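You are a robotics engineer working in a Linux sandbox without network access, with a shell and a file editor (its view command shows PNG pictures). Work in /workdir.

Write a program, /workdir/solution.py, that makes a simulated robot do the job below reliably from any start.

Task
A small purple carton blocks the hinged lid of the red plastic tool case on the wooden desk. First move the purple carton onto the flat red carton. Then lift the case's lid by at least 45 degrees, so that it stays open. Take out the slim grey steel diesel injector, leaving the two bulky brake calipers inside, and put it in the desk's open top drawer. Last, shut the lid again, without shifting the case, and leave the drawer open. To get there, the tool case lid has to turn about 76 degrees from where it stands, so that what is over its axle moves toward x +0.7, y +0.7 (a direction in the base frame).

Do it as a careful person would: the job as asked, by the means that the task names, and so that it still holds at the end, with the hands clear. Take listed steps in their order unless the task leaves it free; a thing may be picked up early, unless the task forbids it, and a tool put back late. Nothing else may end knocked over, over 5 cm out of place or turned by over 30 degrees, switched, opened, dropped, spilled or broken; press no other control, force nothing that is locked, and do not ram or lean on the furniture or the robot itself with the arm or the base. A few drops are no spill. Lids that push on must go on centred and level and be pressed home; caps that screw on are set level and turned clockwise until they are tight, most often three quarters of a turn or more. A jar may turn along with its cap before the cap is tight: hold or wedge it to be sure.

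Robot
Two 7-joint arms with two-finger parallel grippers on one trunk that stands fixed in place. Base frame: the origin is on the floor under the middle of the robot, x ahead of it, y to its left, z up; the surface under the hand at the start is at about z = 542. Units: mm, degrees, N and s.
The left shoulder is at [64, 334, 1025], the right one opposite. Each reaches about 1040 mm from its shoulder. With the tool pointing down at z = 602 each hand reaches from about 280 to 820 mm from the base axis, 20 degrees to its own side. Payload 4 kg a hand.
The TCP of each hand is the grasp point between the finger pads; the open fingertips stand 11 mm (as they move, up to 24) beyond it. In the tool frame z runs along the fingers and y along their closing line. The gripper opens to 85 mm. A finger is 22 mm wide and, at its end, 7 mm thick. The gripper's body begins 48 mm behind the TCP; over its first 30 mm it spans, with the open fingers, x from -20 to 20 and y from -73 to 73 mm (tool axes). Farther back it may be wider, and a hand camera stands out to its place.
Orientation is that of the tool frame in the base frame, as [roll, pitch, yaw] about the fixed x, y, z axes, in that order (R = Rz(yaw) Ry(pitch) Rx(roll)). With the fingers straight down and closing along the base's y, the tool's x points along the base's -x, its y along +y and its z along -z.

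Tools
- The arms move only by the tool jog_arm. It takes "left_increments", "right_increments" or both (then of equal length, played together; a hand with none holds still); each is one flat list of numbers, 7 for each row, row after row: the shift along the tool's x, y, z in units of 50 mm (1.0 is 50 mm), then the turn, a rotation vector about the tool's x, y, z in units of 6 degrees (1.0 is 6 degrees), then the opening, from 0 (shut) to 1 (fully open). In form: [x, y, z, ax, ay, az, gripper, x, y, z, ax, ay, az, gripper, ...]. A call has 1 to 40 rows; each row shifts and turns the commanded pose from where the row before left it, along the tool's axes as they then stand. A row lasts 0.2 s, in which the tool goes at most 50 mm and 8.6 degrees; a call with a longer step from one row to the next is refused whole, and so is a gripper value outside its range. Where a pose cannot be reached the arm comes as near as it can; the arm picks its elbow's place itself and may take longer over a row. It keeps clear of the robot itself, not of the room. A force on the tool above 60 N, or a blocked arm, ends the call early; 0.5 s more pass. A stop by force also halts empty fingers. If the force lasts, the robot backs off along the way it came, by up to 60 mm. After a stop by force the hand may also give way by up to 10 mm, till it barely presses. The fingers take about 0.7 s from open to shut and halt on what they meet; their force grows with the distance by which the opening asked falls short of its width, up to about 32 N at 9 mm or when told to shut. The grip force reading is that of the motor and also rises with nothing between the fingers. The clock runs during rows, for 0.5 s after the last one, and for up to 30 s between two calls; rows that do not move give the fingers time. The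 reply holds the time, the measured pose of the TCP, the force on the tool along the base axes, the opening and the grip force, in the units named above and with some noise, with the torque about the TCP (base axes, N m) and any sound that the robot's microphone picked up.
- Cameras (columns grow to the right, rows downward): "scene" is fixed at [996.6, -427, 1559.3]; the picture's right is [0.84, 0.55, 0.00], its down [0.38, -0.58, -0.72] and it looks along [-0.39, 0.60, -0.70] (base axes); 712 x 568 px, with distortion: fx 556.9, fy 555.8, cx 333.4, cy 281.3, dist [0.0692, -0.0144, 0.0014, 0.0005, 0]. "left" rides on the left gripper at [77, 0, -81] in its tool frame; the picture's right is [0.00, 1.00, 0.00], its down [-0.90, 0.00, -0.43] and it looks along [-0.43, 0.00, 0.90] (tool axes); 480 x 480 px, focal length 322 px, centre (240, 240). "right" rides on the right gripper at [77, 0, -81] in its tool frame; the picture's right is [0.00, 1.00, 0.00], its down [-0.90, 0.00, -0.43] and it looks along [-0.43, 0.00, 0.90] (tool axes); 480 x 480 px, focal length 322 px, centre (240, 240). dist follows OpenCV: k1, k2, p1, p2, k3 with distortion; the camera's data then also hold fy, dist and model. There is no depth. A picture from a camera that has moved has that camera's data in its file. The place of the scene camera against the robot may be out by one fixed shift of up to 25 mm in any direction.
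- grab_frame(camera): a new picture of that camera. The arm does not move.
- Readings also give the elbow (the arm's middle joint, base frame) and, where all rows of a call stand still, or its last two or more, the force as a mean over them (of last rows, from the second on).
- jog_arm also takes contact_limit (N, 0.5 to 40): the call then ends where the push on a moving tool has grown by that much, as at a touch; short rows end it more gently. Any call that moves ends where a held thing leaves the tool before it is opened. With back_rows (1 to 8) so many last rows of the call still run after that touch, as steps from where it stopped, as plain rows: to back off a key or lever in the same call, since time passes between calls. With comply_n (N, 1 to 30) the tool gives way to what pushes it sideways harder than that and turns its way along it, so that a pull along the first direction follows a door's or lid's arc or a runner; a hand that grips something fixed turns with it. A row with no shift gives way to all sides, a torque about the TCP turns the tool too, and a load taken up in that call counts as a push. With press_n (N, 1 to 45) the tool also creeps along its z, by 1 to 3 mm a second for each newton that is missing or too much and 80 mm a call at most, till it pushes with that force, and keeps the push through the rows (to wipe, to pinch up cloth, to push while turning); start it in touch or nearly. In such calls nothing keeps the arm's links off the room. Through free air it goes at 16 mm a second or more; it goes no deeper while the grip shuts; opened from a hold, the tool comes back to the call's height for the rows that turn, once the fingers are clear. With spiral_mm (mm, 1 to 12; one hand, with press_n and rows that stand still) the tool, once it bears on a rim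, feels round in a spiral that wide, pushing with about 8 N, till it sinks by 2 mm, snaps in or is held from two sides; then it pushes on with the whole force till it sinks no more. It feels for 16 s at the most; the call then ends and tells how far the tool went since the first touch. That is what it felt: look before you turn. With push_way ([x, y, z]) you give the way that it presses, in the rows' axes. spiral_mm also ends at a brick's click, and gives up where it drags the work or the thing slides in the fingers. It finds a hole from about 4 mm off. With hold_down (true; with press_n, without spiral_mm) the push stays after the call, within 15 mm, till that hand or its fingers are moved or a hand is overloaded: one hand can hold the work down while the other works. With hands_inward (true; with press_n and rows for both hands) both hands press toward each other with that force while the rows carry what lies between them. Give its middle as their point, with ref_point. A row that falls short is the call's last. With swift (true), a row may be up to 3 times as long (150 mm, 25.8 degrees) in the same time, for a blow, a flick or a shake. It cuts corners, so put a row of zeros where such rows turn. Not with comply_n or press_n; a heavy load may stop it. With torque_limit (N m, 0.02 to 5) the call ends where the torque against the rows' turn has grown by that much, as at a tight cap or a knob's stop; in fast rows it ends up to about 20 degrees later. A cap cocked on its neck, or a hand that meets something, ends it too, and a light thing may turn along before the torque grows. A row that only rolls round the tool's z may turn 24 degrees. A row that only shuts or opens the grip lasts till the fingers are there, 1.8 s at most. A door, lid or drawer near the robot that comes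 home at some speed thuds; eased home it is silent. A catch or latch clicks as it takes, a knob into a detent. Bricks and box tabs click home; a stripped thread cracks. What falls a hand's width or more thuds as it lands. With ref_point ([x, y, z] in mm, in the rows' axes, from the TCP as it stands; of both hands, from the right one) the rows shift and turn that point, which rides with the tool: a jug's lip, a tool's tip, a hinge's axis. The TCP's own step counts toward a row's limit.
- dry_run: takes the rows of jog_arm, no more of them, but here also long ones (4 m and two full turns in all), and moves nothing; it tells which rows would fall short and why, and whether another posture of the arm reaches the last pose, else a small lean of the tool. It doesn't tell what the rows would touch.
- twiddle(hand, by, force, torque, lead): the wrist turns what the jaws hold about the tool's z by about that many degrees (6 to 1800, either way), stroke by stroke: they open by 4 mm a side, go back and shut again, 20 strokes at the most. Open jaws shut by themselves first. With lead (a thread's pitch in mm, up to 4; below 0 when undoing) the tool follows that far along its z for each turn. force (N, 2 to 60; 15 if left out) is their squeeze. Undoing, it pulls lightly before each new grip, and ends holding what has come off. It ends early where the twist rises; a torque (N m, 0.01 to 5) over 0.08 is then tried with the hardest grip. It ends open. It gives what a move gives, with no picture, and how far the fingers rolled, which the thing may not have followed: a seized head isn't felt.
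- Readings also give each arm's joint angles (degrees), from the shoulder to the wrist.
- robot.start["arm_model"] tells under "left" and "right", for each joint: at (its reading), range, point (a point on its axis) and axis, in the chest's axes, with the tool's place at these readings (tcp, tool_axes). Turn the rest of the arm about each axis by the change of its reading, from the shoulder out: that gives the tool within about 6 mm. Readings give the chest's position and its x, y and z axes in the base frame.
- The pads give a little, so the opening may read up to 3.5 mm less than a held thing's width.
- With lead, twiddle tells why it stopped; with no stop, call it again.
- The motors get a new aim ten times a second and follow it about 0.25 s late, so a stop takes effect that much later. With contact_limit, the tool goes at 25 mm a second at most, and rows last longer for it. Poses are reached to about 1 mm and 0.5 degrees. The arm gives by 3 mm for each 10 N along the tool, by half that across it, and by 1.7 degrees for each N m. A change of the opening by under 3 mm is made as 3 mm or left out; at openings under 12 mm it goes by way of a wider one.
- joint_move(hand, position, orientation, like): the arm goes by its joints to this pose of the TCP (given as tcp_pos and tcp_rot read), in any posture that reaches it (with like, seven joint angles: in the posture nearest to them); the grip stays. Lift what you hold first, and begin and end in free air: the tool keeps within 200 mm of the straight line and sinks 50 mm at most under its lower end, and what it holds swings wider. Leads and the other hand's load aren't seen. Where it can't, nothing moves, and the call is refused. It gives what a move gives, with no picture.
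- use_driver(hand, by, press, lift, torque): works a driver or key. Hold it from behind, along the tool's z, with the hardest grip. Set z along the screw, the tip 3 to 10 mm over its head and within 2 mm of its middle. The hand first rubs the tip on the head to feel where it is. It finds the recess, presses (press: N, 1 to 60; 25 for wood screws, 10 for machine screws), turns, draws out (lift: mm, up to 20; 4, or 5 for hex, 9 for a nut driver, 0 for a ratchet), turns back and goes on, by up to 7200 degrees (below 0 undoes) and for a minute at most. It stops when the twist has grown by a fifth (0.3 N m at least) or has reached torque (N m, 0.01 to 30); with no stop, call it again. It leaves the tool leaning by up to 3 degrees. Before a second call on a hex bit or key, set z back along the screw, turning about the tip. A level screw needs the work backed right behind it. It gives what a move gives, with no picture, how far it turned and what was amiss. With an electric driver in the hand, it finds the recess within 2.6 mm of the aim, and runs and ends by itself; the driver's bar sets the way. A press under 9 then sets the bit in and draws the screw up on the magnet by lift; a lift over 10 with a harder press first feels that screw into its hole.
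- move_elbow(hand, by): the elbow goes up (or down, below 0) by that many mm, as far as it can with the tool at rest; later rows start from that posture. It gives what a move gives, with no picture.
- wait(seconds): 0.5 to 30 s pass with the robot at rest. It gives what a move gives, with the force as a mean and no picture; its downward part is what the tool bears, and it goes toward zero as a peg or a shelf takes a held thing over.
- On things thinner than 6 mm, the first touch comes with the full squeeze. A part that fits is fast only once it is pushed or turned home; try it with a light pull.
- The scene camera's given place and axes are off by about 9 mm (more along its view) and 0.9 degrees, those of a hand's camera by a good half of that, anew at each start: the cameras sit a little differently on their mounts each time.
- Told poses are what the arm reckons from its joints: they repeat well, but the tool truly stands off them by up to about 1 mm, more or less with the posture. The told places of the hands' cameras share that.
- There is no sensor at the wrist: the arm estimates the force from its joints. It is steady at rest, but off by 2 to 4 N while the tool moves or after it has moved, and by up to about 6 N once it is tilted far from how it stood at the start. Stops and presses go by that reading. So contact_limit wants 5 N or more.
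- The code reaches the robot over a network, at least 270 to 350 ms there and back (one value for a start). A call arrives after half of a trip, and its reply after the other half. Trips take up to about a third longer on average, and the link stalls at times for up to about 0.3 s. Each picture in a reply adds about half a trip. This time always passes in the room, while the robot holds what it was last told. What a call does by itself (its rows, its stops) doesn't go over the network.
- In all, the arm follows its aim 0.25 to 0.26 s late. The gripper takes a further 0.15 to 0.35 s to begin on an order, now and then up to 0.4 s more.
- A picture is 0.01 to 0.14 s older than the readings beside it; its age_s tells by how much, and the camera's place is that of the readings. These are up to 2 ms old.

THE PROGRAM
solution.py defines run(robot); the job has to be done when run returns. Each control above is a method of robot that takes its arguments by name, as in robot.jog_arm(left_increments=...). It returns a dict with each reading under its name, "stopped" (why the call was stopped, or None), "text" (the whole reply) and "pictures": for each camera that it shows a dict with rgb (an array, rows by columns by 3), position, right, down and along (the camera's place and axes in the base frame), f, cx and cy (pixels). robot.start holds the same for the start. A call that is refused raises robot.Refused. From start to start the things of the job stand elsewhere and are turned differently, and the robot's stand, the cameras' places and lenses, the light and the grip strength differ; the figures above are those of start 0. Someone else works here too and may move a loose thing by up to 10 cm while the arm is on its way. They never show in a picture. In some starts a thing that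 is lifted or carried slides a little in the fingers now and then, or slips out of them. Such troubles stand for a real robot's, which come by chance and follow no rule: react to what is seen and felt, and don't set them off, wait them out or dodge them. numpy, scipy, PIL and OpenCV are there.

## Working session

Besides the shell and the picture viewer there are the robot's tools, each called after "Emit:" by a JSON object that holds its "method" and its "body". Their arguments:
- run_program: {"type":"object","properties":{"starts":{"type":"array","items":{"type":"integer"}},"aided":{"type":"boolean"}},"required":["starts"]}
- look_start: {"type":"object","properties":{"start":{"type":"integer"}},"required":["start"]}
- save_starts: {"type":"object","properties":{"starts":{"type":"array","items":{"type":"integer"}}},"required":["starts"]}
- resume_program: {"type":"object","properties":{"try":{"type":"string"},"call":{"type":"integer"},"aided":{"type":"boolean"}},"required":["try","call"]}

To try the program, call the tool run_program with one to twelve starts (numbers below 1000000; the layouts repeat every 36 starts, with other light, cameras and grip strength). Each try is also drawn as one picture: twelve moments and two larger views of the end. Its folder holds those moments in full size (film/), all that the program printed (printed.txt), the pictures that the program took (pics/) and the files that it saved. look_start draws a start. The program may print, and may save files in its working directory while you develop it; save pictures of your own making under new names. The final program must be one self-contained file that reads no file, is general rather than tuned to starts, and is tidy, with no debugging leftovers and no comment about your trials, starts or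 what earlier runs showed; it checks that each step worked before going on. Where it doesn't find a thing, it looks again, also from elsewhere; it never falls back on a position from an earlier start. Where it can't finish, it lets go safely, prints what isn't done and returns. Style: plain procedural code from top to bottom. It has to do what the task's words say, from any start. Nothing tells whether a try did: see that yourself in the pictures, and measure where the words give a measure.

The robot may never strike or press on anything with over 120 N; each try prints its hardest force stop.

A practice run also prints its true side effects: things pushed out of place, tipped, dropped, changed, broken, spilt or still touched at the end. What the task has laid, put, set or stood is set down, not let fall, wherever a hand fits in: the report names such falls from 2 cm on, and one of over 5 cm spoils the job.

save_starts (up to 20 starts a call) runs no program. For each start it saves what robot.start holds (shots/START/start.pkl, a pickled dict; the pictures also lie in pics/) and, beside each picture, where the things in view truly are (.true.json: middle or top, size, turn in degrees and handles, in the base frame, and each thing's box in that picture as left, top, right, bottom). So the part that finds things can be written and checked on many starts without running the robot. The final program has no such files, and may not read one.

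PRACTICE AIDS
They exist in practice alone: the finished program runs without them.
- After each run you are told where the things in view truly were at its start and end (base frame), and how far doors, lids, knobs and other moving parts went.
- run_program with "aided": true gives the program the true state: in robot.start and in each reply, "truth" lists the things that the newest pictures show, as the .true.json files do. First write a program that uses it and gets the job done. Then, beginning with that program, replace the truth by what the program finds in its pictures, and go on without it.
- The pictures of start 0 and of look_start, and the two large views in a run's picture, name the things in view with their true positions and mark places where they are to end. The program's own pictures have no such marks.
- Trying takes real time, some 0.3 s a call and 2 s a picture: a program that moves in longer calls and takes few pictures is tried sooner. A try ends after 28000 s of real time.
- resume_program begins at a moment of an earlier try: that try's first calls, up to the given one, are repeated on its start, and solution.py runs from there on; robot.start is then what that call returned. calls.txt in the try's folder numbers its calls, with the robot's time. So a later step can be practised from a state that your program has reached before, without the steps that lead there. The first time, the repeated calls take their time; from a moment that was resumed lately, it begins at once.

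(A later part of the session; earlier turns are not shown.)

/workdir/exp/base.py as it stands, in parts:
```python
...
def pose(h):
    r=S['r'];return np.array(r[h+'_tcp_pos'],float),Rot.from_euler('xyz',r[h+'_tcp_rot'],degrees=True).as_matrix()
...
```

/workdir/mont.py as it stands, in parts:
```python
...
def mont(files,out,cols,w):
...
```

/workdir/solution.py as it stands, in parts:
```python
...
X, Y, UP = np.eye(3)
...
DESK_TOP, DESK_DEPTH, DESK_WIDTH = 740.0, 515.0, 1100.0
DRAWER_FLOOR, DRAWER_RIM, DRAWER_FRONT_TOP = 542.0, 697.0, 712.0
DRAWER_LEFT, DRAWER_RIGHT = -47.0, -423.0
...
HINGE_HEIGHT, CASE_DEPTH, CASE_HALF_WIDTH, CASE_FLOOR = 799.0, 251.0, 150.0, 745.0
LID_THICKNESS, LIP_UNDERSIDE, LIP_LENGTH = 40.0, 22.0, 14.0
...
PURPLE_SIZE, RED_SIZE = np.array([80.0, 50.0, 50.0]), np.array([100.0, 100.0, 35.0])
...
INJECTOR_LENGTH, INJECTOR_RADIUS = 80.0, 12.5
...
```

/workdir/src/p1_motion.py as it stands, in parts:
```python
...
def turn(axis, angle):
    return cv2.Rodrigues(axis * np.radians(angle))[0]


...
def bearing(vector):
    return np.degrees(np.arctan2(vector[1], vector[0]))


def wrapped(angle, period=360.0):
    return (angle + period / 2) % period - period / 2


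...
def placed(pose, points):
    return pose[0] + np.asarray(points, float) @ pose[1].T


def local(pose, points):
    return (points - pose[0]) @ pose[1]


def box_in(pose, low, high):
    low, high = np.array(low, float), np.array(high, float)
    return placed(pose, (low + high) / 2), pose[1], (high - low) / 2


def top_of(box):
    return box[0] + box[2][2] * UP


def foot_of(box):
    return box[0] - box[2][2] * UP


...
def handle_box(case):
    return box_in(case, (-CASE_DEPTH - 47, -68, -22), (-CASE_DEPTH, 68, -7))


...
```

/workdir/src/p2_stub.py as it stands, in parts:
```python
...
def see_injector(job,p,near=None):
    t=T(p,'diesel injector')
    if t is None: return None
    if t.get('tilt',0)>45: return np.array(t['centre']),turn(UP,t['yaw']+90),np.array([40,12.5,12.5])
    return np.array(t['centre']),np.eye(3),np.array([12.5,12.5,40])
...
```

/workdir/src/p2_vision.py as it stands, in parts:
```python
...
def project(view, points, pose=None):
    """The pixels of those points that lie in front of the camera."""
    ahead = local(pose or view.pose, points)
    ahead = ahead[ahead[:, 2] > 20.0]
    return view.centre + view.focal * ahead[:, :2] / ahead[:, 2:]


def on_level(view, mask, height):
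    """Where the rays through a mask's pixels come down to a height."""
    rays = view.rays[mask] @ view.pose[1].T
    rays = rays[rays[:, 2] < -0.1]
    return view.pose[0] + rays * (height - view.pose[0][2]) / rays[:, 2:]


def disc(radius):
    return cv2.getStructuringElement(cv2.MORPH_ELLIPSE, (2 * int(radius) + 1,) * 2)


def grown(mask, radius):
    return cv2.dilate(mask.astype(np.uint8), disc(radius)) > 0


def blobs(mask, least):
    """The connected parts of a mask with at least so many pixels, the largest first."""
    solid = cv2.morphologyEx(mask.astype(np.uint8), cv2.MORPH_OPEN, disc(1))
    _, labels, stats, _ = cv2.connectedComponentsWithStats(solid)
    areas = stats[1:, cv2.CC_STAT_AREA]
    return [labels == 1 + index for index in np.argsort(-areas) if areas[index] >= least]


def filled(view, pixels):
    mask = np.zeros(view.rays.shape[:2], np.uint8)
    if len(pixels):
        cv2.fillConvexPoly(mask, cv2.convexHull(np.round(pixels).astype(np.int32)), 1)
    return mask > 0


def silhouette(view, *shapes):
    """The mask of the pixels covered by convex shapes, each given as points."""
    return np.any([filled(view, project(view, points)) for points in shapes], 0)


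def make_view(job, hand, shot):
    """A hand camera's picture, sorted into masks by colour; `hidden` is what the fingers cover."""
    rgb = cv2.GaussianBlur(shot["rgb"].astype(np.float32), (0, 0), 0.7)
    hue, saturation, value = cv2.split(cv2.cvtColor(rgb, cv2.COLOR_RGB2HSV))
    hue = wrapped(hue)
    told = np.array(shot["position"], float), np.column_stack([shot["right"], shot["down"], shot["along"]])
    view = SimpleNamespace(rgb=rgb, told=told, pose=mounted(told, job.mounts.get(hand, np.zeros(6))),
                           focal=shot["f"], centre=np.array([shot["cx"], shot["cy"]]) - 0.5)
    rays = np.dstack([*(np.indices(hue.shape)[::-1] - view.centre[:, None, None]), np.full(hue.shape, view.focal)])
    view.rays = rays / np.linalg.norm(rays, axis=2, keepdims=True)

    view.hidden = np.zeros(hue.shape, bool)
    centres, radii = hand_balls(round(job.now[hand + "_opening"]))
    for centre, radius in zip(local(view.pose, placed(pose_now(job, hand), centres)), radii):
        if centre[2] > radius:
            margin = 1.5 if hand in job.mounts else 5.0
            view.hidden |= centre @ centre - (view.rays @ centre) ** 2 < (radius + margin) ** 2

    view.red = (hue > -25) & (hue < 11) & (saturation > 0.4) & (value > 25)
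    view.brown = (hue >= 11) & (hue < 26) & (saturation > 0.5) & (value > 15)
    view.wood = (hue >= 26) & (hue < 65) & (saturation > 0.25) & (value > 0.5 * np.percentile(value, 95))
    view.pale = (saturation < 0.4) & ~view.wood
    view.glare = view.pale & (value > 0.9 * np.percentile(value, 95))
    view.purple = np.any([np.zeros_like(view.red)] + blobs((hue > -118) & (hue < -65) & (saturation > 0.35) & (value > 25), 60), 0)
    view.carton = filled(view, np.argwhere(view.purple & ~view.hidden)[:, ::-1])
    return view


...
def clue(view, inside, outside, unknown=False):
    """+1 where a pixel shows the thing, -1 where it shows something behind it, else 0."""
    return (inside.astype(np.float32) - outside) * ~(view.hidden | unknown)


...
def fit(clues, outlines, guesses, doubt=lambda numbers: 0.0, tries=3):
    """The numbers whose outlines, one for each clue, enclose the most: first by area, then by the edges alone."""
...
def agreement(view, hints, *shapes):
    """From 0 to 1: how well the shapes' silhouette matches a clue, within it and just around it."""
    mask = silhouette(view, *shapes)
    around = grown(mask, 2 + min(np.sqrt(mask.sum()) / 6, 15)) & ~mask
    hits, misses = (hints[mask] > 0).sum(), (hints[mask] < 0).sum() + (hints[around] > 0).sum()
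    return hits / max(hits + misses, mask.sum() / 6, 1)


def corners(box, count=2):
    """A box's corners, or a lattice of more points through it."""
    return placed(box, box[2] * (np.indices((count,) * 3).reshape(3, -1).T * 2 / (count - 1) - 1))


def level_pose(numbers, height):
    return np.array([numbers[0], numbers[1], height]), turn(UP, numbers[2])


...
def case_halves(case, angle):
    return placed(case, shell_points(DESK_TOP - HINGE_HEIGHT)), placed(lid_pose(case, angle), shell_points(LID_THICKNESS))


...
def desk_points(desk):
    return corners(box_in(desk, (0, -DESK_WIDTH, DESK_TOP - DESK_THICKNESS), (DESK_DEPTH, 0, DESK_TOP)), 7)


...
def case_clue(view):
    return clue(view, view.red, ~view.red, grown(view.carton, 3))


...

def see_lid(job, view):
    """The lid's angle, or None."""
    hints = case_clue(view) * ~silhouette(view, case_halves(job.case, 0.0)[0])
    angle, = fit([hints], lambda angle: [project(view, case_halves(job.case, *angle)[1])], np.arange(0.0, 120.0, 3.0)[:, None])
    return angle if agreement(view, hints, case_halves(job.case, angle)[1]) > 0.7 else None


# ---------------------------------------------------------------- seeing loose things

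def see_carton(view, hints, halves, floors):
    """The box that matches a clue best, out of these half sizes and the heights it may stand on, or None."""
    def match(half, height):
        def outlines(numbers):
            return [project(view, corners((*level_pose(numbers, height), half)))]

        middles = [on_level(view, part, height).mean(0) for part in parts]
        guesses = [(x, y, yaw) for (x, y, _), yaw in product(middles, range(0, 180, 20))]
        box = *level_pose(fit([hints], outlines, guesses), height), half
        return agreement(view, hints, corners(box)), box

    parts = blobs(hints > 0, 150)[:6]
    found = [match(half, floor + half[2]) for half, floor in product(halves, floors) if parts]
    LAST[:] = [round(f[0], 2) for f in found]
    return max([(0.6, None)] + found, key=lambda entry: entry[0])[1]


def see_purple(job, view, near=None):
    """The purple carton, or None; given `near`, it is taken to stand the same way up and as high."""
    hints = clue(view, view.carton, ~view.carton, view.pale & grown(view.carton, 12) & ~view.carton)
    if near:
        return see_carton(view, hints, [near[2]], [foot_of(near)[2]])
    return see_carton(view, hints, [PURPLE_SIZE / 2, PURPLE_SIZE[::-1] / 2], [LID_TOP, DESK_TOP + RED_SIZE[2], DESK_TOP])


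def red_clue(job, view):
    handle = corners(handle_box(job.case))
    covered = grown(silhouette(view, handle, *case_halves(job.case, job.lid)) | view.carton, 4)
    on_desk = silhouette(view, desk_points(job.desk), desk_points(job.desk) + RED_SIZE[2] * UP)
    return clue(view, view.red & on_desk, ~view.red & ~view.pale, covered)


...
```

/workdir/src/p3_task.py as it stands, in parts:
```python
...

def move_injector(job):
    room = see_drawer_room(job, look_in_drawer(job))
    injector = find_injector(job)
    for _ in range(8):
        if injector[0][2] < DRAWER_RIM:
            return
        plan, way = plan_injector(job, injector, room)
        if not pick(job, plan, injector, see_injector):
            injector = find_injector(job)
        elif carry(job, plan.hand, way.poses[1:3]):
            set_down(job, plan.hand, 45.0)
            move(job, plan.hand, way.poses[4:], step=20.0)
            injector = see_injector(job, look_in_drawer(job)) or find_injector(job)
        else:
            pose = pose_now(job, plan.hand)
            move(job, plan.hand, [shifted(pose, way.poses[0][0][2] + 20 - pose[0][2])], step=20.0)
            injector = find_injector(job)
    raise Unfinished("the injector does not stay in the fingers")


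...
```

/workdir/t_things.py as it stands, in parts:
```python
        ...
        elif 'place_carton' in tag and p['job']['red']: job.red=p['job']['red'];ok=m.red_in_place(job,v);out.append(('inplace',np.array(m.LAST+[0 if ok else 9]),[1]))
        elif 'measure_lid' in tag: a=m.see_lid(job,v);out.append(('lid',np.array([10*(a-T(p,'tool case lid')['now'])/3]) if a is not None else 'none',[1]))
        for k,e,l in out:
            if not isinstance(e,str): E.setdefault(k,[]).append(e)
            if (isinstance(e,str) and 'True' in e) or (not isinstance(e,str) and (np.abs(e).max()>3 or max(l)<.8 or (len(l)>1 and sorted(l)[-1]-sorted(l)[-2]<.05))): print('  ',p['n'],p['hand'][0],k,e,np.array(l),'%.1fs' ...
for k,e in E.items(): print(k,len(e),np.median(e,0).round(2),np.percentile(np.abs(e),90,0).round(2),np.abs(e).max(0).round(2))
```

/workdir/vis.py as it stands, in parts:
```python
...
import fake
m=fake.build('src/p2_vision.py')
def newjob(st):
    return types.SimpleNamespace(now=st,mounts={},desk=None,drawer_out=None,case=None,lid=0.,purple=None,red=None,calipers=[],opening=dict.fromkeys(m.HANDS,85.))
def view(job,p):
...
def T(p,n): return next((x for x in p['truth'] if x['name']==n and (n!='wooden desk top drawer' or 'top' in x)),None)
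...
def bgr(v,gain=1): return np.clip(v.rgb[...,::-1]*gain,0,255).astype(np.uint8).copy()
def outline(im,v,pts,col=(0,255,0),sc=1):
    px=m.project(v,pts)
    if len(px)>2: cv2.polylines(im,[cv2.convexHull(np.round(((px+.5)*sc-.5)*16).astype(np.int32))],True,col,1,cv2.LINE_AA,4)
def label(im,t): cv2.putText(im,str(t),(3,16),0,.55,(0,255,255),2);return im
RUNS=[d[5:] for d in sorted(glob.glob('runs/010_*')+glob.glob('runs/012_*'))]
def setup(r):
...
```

View /tmp/m.png

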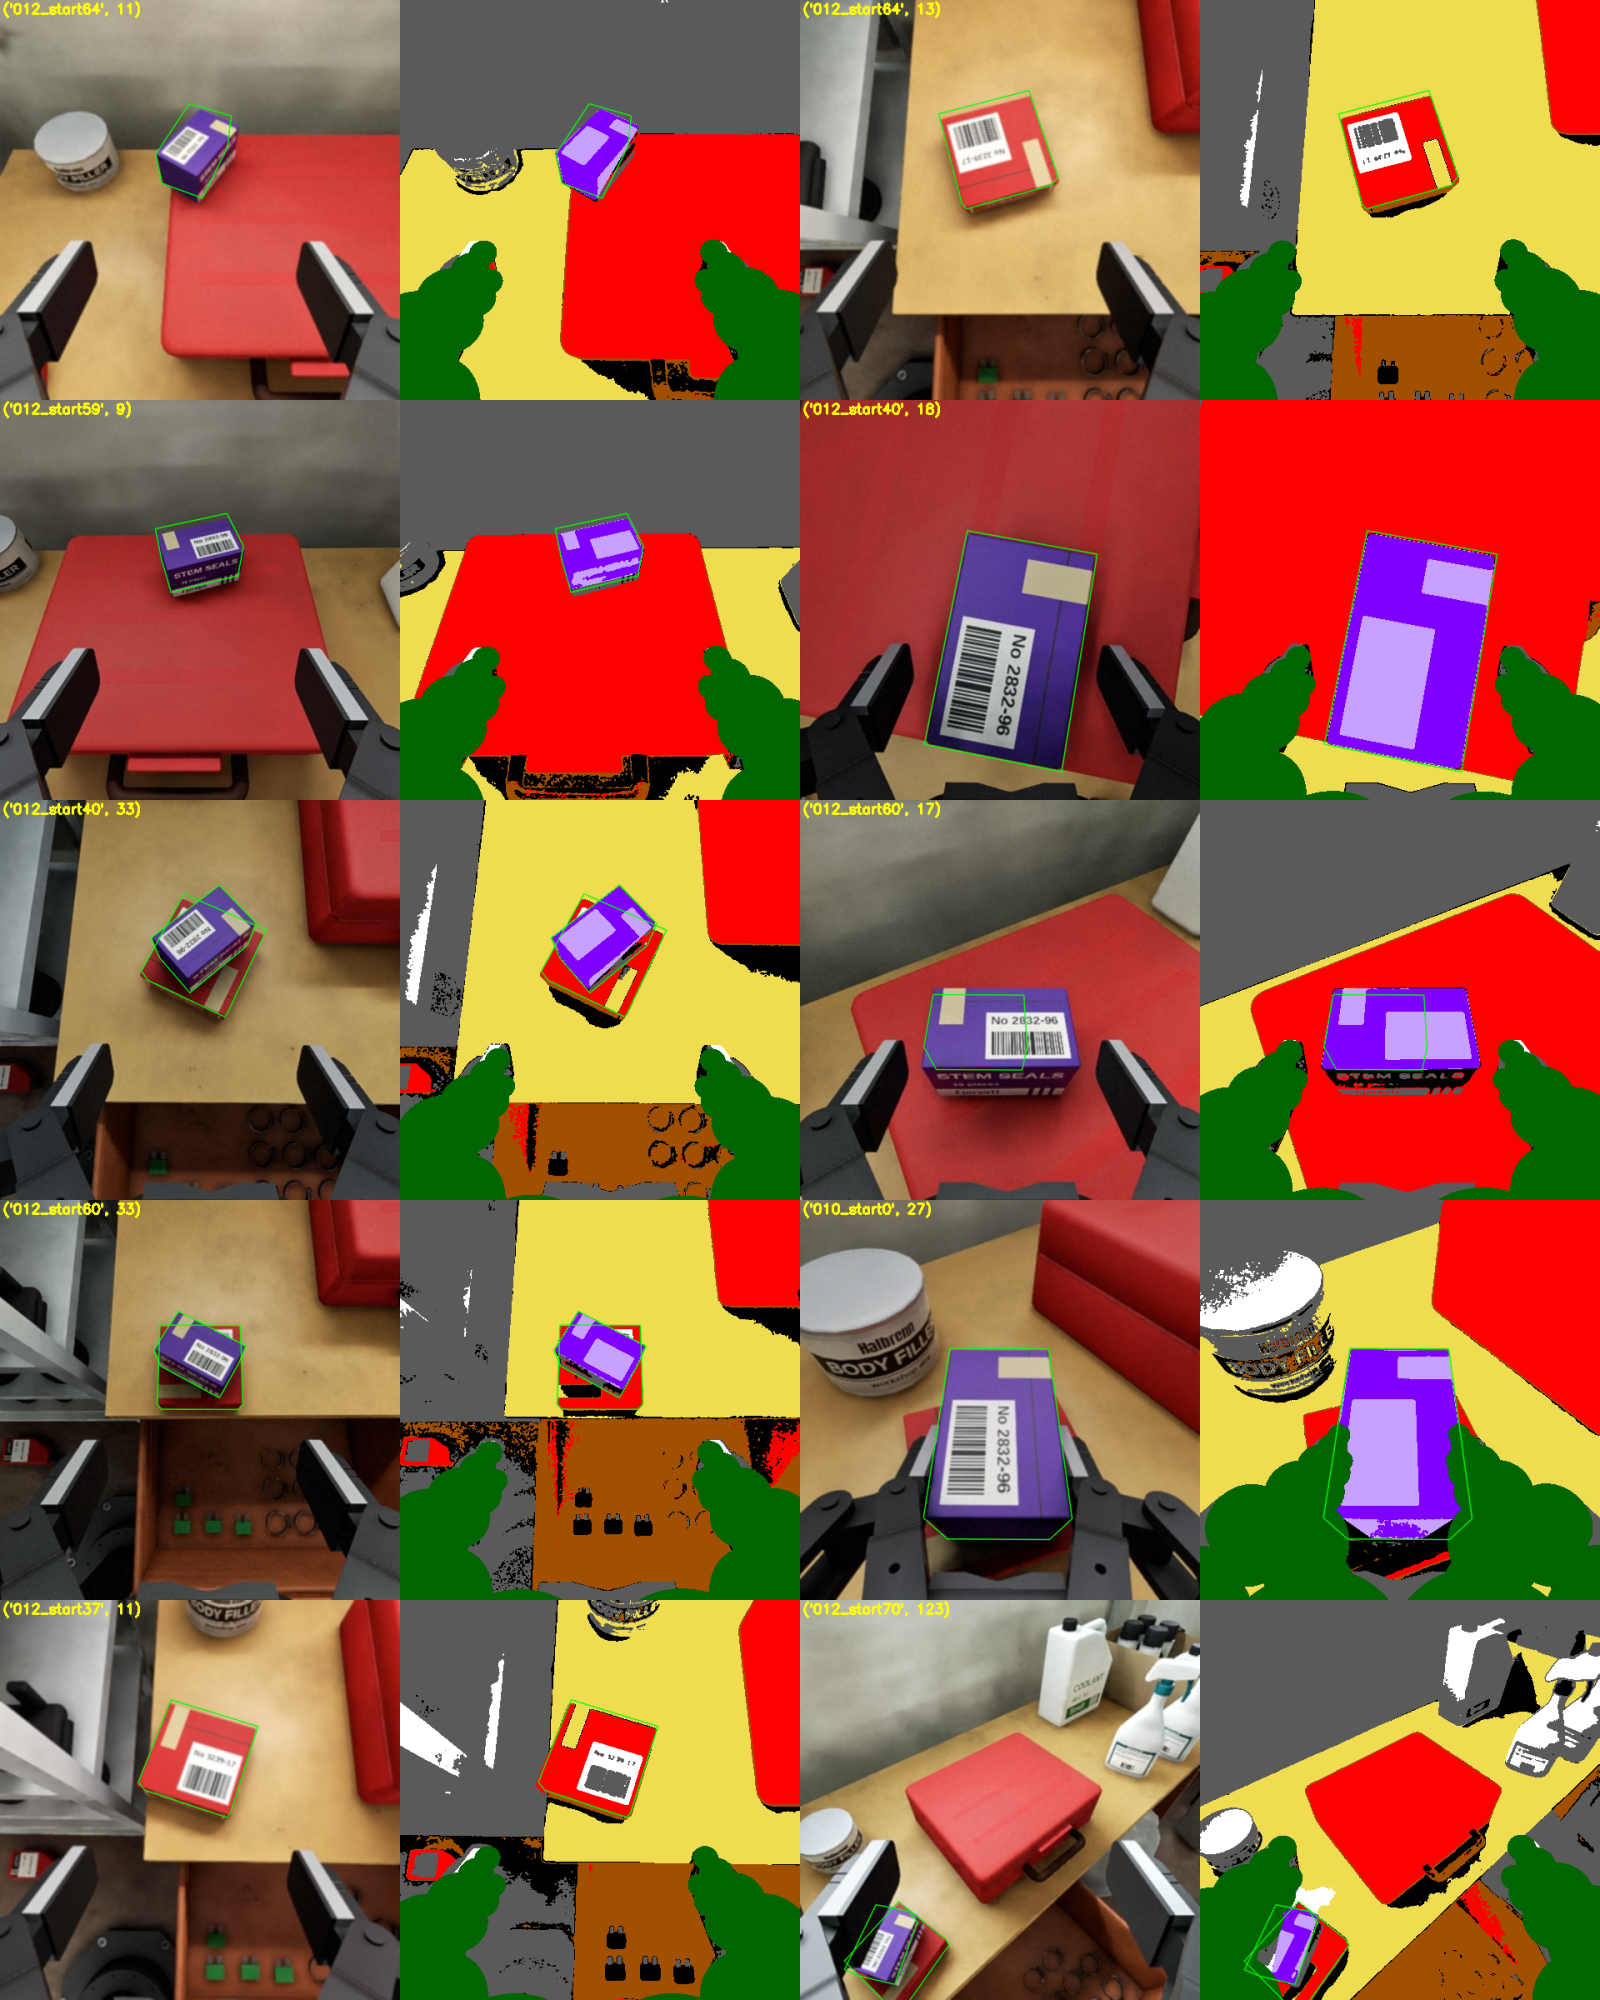

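```bash
cd /workdir && python3 - <<'E'
s=open('src/p2_vision.py').read()
a=s.index("    view.purple = np.any(");b=s.index("    return view\n")
s=s[:a]+'''    tinted = (hue > -118) & (hue < -30) & (saturation > 0.35) & (value > 20) & ~view.hidden
    purple = [part for part in blobs(tinted, 60) if (part & (hue < -70) & (value > 50)).sum() > 40]
    view.purple = filled(view, np.argwhere(np.any(purple, 0))[:, ::-1])
'''+s[b:]
s=s.replace("view.carton","view.purple")
s=s.replace('''    view.pale = (saturation < 0.4) & ~view.wood
    view.glare = view.pale & (value > 0.9 * np.percentile(value, 95))
''','''    view.glare = (saturation < 0.25) & (value > 0.9 * np.percentile(value, 95))
''')
s=s[:s.index("def see_lid(")]+'''def see_lid(job, view):
    """The lid's angle, or None. The case's base is fitted along with it, to take up the camera's error."""
    def halves(numbers):
        return case_halves((job.case[0] + numbers[1:], job.case[1]), numbers[0])

    hints = case_clue(view)
    beyond_base = hints * ~silhouette(view, halves(np.zeros(4))[0])
    numbers = fit([hints, beyond_base], lambda numbers: [project(view, half) for half in halves(numbers)],
                  [(angle, 0, 0, 0) for angle in range(0, 120, 3)], lambda numbers: 2 * numbers[1:] @ numbers[1:])
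    LAST[:] = [round(agreement(view, beyond_base, halves(numbers)[1]), 2)]
    return numbers[0] if agreement(view, beyond_base, halves(numbers)[1]) > 0.7 else None


# ---------------------------------------------------------------- seeing loose things

def see_carton(view, hints, halves, floor):
    """The box on this floor, with one of these half sizes, that matches a clue best, or None."""
    def match(half, height):
        def outlines(numbers):
            return [project(view, corners((*level_pose(numbers, height), half)))]

        middles = [on_level(view, part, height).mean(0) for part in parts]
        guesses = [(x, y, yaw) for (x, y, _), yaw in product(middles, range(0, 180, 20))]
        box = *level_pose(fit([hints], outlines, guesses), height), half
        return agreement(view, hints, corners(box)), box

    parts = blobs(hints > 0, 150)[:6]
    found = [match(half, floor + half[2]) for half in halves if parts]
    LAST[:] = [round(f[0], 2) for f in found]
    return max([(0.55, None)] + found, key=lambda entry: entry[0])[1]


def see_purple(job, view, near=None):
    """The purple carton, or None; given `near`, it is taken to stand the same way up and as high."""
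    if view.purple.sum() < 300:
        return None
    floor, halves = DESK_TOP, [PURPLE_SIZE / 2, PURPLE_SIZE[::-1] / 2]
    lid = box_in(job.case, (-CASE_DEPTH, -CASE_HALF_WIDTH, 0), (0, CASE_HALF_WIDTH, LID_THICKNESS))
    for support in (job.red, lid):
        middle = on_level(view, view.purple, top_of(support)[2] + 0.7 * PURPLE_SIZE[2]).mean(0)
        if np.all(np.abs(local(support, middle))[:2] < support[2][:2]):
            floor = top_of(support)[2]
    if near:
        floor, halves = foot_of(near)[2], [near[2]]
    spread = on_level(view, view.purple, floor + PURPLE_SIZE[2] / 2)
    printed_sides = silhouette(view, np.vstack([spread, spread - 25.0 * UP])) & ~view.red & ~view.wood
    return see_carton(view, clue(view, view.purple, ~view.purple & ~printed_sides), halves, floor)


def red_clue(job, view):
    covered = silhouette(view, corners(handle_box(job.case)), *case_halves(job.case, job.lid)) | view.purple
    on_desk = silhouette(view, desk_points(job.desk), desk_points(job.desk) + RED_SIZE[2] * UP)
    return clue(view, view.red & on_desk, view.wood | ~on_desk, grown(covered, 4))


def see_red(job, view):
    """The flat red carton, or None."""
    return see_carton(view, red_clue(job, view), [RED_SIZE / 2], DESK_TOP)


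def red_in_place(job, view):
    """Whether what shows of the red carton past the held purple one fits the place where it was last seen."""
    hints, mask = red_clue(job, view), silhouette(view, corners(job.red))
    misses = (hints[~grown(~mask, 8)] < 0).sum() + (hints[~grown(mask, 8)] > 0).sum()
    LAST[:] = [round(misses / mask.sum(), 3), round((hints[mask] > 0).sum() / mask.sum(), 3)]
    return misses < 0.05 * mask.sum() + (hints[mask] > 0).sum() / 2


def case_opening(job, view):
    return silhouette(view, corners(box_in(job.case, (7 - CASE_DEPTH, 7 - CASE_HALF_WIDTH, 0), (-7, CASE_HALF_WIDTH - 7, 0))))


def see_calipers(job, views):
    """Boxes around the two bulky dark things in the open case."""
    def parts(numbers):
        return [box_in(level_pose(numbers, CASE_FLOOR), *part) for part in CALIPER_PARTS]

    def outlines(numbers):
        return [project(view, np.vstack([corners(part) for part in parts(numbers)])) for view in views]

    yaw, boxes = bearing(job.case[1][:, 0]), []
    guesses = [(*placed(job.case, (x, y, 0))[:2], yaw + swing)
               for x, y, swing in product(range(-200, -49, 25), range(-100, 101, 25), range(0, 180, 45))]
    clues = [clue(view, ~view.red & case_opening(job, view), view.red / 2) for view in views]
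    for _ in range(2):
        numbers = fit(clues, outlines, guesses)
        clues = [np.where(filled(view, pixels), np.minimum(one, 0), one) for view, one, pixels in zip(views, clues, outlines(numbers))]
        boxes += parts(numbers)
    return boxes


def dull_clue(view, height):
    """Positive for small things that have less colour than the floor around them, which lies at this height."""
    chroma = cv2.GaussianBlur(view.rgb[..., 0] - view.rgb[..., 2], (0, 0), 0.8)
    radius = min(22.0 * view.focal / (view.pose[0][2] - height), 60)
    floor = cv2.morphologyEx(chroma, cv2.MORPH_CLOSE, disc(radius))
    return np.clip(2.5 - 5 * chroma / np.maximum(floor, 1), -1, 1) * ((floor > 10) & ~view.hidden)


def drawer_opening(job, view):
    opening = box_in(job.desk, (-job.drawer_out, DRAWER_RIGHT, DRAWER_RIM), (150, DRAWER_LEFT, DRAWER_RIM))
    return silhouette(view, corners(opening, 5)) & ~grown(silhouette(view, desk_points(job.desk)), 4)


def injector_clue(job, view, floor):
    """The clue to the injector on one of the floors: in the case, on the desk or in the drawer."""
    if floor == CASE_FLOOR:
        clear, others = case_opening(job, view), [corners(box) for box in job.calipers]
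    elif floor == DESK_TOP:
        clear = silhouette(view, desk_points(job.desk)) & ~silhouette(view, *case_halves(job.case, job.lid))
        others = [corners(box) for box in (handle_box(job.case), job.red, job.purple)]
    else:
        clear, others = drawer_opening(job, view), [desk_points(job.desk)]
    hints = dull_clue(view, floor) * clear
    green = grown(view.rgb[..., 1] > 1.2 * view.rgb[..., 0] + 5, 3)
    return np.where(green, -1, np.where(grown(silhouette(view, *others), 4) | view.glare, np.minimum(hints, 0), hints))


def injector_points(numbers):
    """Points on the injector, from its middle, the bearing of its length, and its tilt from upright."""
    angles = np.radians(np.arange(0, 360, 30))
    rings = [np.column_stack([radius * np.cos(angles), radius * np.sin(angles), np.full(len(angles), sign * along)])
             for (along, radius), sign in product(INJECTOR_PROFILE, (-1, 1))]
    return placed((numbers[:3], turn(UP, numbers[3]) @ turn(Y, numbers[4])), np.vstack(rings))


def see_injector(job, views, floor):
    """The injector's five numbers, from views of one floor from several sides, or None."""
    clues, guesses = [injector_clue(job, view, floor) for view in views], []
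    stances = [(INJECTOR_LENGTH / 2, 0, 0)] + [(INJECTOR_RADIUS, yaw, 90) for yaw in range(0, 180, 20)]
    for view, hints in zip(views, clues):
        for part, (height, yaw, tilt) in product(blobs(~grown(hints <= 0, 2), 30)[:8], stances):
            guesses.append((*on_level(view, part, floor + height).mean(0), yaw, tilt))
    if not guesses:
        return None
    numbers = fit(clues, lambda numbers: [project(view, injector_points(numbers)) for view in views], guesses)
    LAST[:] = [round(agreement(view, hints, injector_points(numbers)), 2) for view, hints in zip(views, clues)]
    return numbers


LAST = []
'''
open('src/p2_vision.py','w').write(s)
s=open('t_things.py').read()
s=s.replace("out=[]\n","out=[];job.red=p['job']['red']\n").replace("'none',[1]","'none',list(m.LAST)").replace("'True' in e)","'seen True' in e)")
open('t_things.py','w').write(s)
E
cat > t_inj.py <<'E'
from vis import *
import re
ims=[]
def show(v,h,n,r,p,job):
    im=label(bgr(v,1.3),(r[-2:],p['n']));c=np.dstack([np.maximum(-h,0)*120,np.maximum(h,0)*255,np.maximum(h,0)*255]).astype(np.uint8)
    for b in job.calipers: outline(im,v,m.corners(b),(255,255,0))
    if n is not None: outline(im,v,m.injector_points(n));outline(c,v,m.injector_points(n),(0,0,255))
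    ims.extend([im,c])
for r in sys.argv[1:] or RUNS:
    job,pics=setup(r);print('==',r);k=0
    for p in pics:
        tag=re.sub(r':\d+','',p['tag'])
        if 'move_injector' not in tag or 'calib' in tag: continue
        v=view(job,p);t0=time.time();t=T(p,'diesel injector');job.lid=p['job']['lid'];job.red=p['job']['red'];job.purple=p['job']['purple']
        floor=m.DRAWER_FLOOR if 'drawer' in tag else m.CASE_FLOOR
        if not job.calipers and floor==m.CASE_FLOOR:
            job.calipers=m.see_calipers(job,[v]);print('   calipers',[np.r_[m.local(job.case,b[0])[:2],m.wrapped(m.bearing(b[1][:,0])-m.bearing(job.case[1][:,0]),180)].round() for b in job.calipers[::2]])
        m.LAST[:]=[];n=m.see_injector(job,[v],floor)
        here=t is not None and (t['centre'][2]<700)==(floor<700)
        print('  ',p['n'],p['hand'][0],tag[14:30],'here' if here else 'ABSENT',np.array(m.LAST),(np.r_[n[:3]-t['centre'],n[4],t.get('tilt',0),m.wrapped(n[3]-t['yaw']-90,180)].round(1) if here and n is not None else ''),'%.1fs'%(time.time()-t0))
        k+=1
        if k<6: show(v,m.injector_clue(job,v,floor),n,r,p,job)
mont(ims[:80],'/tmp/m.png',10,200)
E
export OMP_NUM_THREADS=1; python3 t_things.py > /tmp/o1 & python3 t_inj.py; wait; cat /tmp/o1
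```

```text
== 010_start0
   calipers [array([-200., -100.,    0.]), array([-200., -100.,    0.])]
   49 r look_at ABSENT []  0.1s
   52 r look_at here [0.74] [ 76.2 142.2   7.7  88.8   0.   11.4] 0.3s
   55 r look_at here [0.73] [ 66.6 -67.7  92.2  19.5   0.  -36.7] 0.3s
   59 r  here [0.65] [ 31.3  75.5  99.2 116.8   0.  -25.9] 0.4s
   61 r  here [0.82] [ 54.4 168.1 -21.   31.1   0.  -48.9] 0.4s
   63 r  here [0.9] [  0.4   0.3  -0.6   1.4   0.  -53.5] 0.4s
   66 r  here [0.76] [ 42.4  98.   27.6  68.2   2.  -32.6] 0.4s
   68 r  ABSENT []  0.2s
   76 r look_at ABSENT []  0.1s
   78 r look_at ABSENT []  0.1s
== 010_start5
   calipers [array([-200., -100.,    0.]), array([-200., -100.,    0.])]
   61 l look_at ABSENT []  0.1s
   63 l look_at here [0.71] [ 76.  140.7  10.7  88.5   0.   13. ] 0.3s
   68 r look_at here [0.71] [ 65.1 -57.2  91.3  -4.4   0.  -18. ] 0.3s
   71 r  here [0.94] [ 0.2  0.7  3.2 -0.7  0.  45.2] 0.2s
   73 r  here [0.93] [ 0.1  1.6  2.1  1.3  0.  44.9] 0.3s
   75 r  here [0.91] [ 2.1  3.4 -0.7 -0.3  0.  45.1] 0.4s
   78 r  here [0.82] [ 56.  185.6 -88.9 109.2   0.  -62.8] 0.5s
== 010_start0 220 
== 010_start5 212 
   42 l purple [-0.1  3.4 -0.5  0.1] [0.94 0.73] 0.2s [[234. 197.]]
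   44 l purple [ 0.3  3.2 -0.5 -0.1] [0.94 0.74] 0.2s [[233. 180.]]
== 012_start37 220 {'right': array([ 0.6, -0.1, -3.7,  0.3, -0. , -0. ]), 'left': array([ 3.5, -4.9, -4.3,  0.4, -0.1, -0.1])}
   31 r red [ 0.9  0.5  0.5 -1.5] [0.79] 0.3s [[239. 207.]]
   33 r red [ 0.7  0.6  0.5 -1.1] [0.77] 0.3s [[239. 194.]]
== 012_start40 216 
   18 r near [ 0.8 -3.4  0.  -0.6] [0.97] 0.1s [[253. 299.]]
   30 r red [ 1.5  0.6  0.5 -0.1] [0.78] 0.2s [[243. 206.]]
   33 r red [ 1.7 -0.1  0.5 -0. ] [0.78] 0.2s [[243. 194.]]
   93 r lid [-3.0592622] [0.95] 0.2s [[145. 445.]]
   105 r lid [-3.31522022] [0.87] 0.1s [[148. 443.]]
== 012_start46 208 
   10 r red [-0.9  4.9  0.5  0.4] [0.95] 0.2s [[ 36. 283.]]
== 012_start47 216 
   102 l lid [-3.25261761] [0.93] 0.1s [[ 85. 426.]]
   114 l lid [-3.18213959] [0.83] 0.1s [[ 84. 425.]]
== 012_start51 210 
   102 l lid [-3.2230512] [0.92] 0.1s [[126. 447.]]
   114 l lid [-3.18658864] [0.84] 0.1s [[124. 447.]]
== 012_start56 202 
== 012_start57 223 
   16 r near [1.2 3.4 0.  0.3] [0.98] 0.1s [[231. 294.]]
   18 r near [0.7 4.2 0.  0.3] [0.93] 0.1s [[225. 323.]]
   102 l lid [-3.40378019] [0.95] 0.1s [[ 57. 533.]]
   112 l lid [-3.61769308] [0.86] 0.1s [[ 57. 530.]]
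== 012_start58 222 
   81 r lid [3.27258043] [0.97] 0.2s [[163. 394.]]
== 012_start59 222 
   27 l near [3.2 1.7 0.  0.5] [0.99] 0.1s [[253. 276.]]
   29 l near [3.6 2.5 0.  0.3] [0.98] 0.1s [[262. 309.]]
   44 l purple [-0.4  3.4 -0.5  0.7] [0.94 0.75] 0.3s [[244. 194.]]
   46 l purple [-0.4  3.5 -0.5  0.5] [0.93 0.76] 0.3s [[245. 175.]]
   61 l lid [4.03920207] [0.98] 0.2s [[ 85. 452.]]
   117 l lid [-3.29167968] [0.86] 0.1s [[ 85. 453.]]
== 012_start60 222 
   19 r near [10.3  2.3  0.   0.3] [0.88] 0.1s [[239. 331.]]
   58 l lid [3.12570997] [0.97] 0.2s [[144. 549.]]
== 012_start64 217 
   26 l near [ 22.2 -14.3   0.   89.5] [0.95] 0.1s [[407. 341.]]
   29 l purple [ 3.4 -0.9  0.   0.3] [0.94 0.71] 0.2s [[319. 259.]]
   34 l near [ 3.3 -0.5  0.   0.6] [0.98] 0.1s [[235. 262.]]
   36 l near [ 3.8 -0.4  0.   0.6] [0.98] 0.1s [[232. 296.]]
   47 l red [ 1.7 -1.2  0.5  0.1] [0.77] 0.2s [[237. 208.]]
   49 l red [ 1.9 -0.9  0.5 -0. ] [0.79] 0.3s [[236. 195.]]
== 012_start70 222 
purple 45 [-0.1  0.1 -0.5 -0.1] [2.2  2.22 0.5  1.06] [3.4 3.5 0.5 1.9]
red 52 [ 0.05 -0.1   0.5   0.  ] [1.99 1.69 0.5  0.79] [2.6 4.9 0.5 1.5]
inplace 30 [0.   0.08 0.  ] [0.03 0.15 0.  ] [0.08 0.36 0.  ]
lid 56 [-0.99] [3.26] [4.04]
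near 27 [0.2 0.2 0.  0.2] [3.68 3.4  0.   0.88] [22.2 14.3  0.  89.5]Traceback (most recent call last):
  File "/workdir/t_inj.py", line 18, in <module>
    m.LAST[:]=[];n=m.see_injector(job,[v],floor)
                   ~~~~~~~~~~~~~~^^^^^^^^^^^^^^^
  File "all", line 757, in see_injector
  File "all", line 742, in injector_clue
  File "all", line 724, in dull_clue
  File "all", line 433, in disc
cv2.error: OpenCV(4.12.0) /io/opencv/modules/imgproc/src/filterengine.hpp:367: error: (-215:Assertion failed) anchor.inside(Rect(0, 0, ksize.width, ksize.height)) in function 'normalizeAnchor'
```

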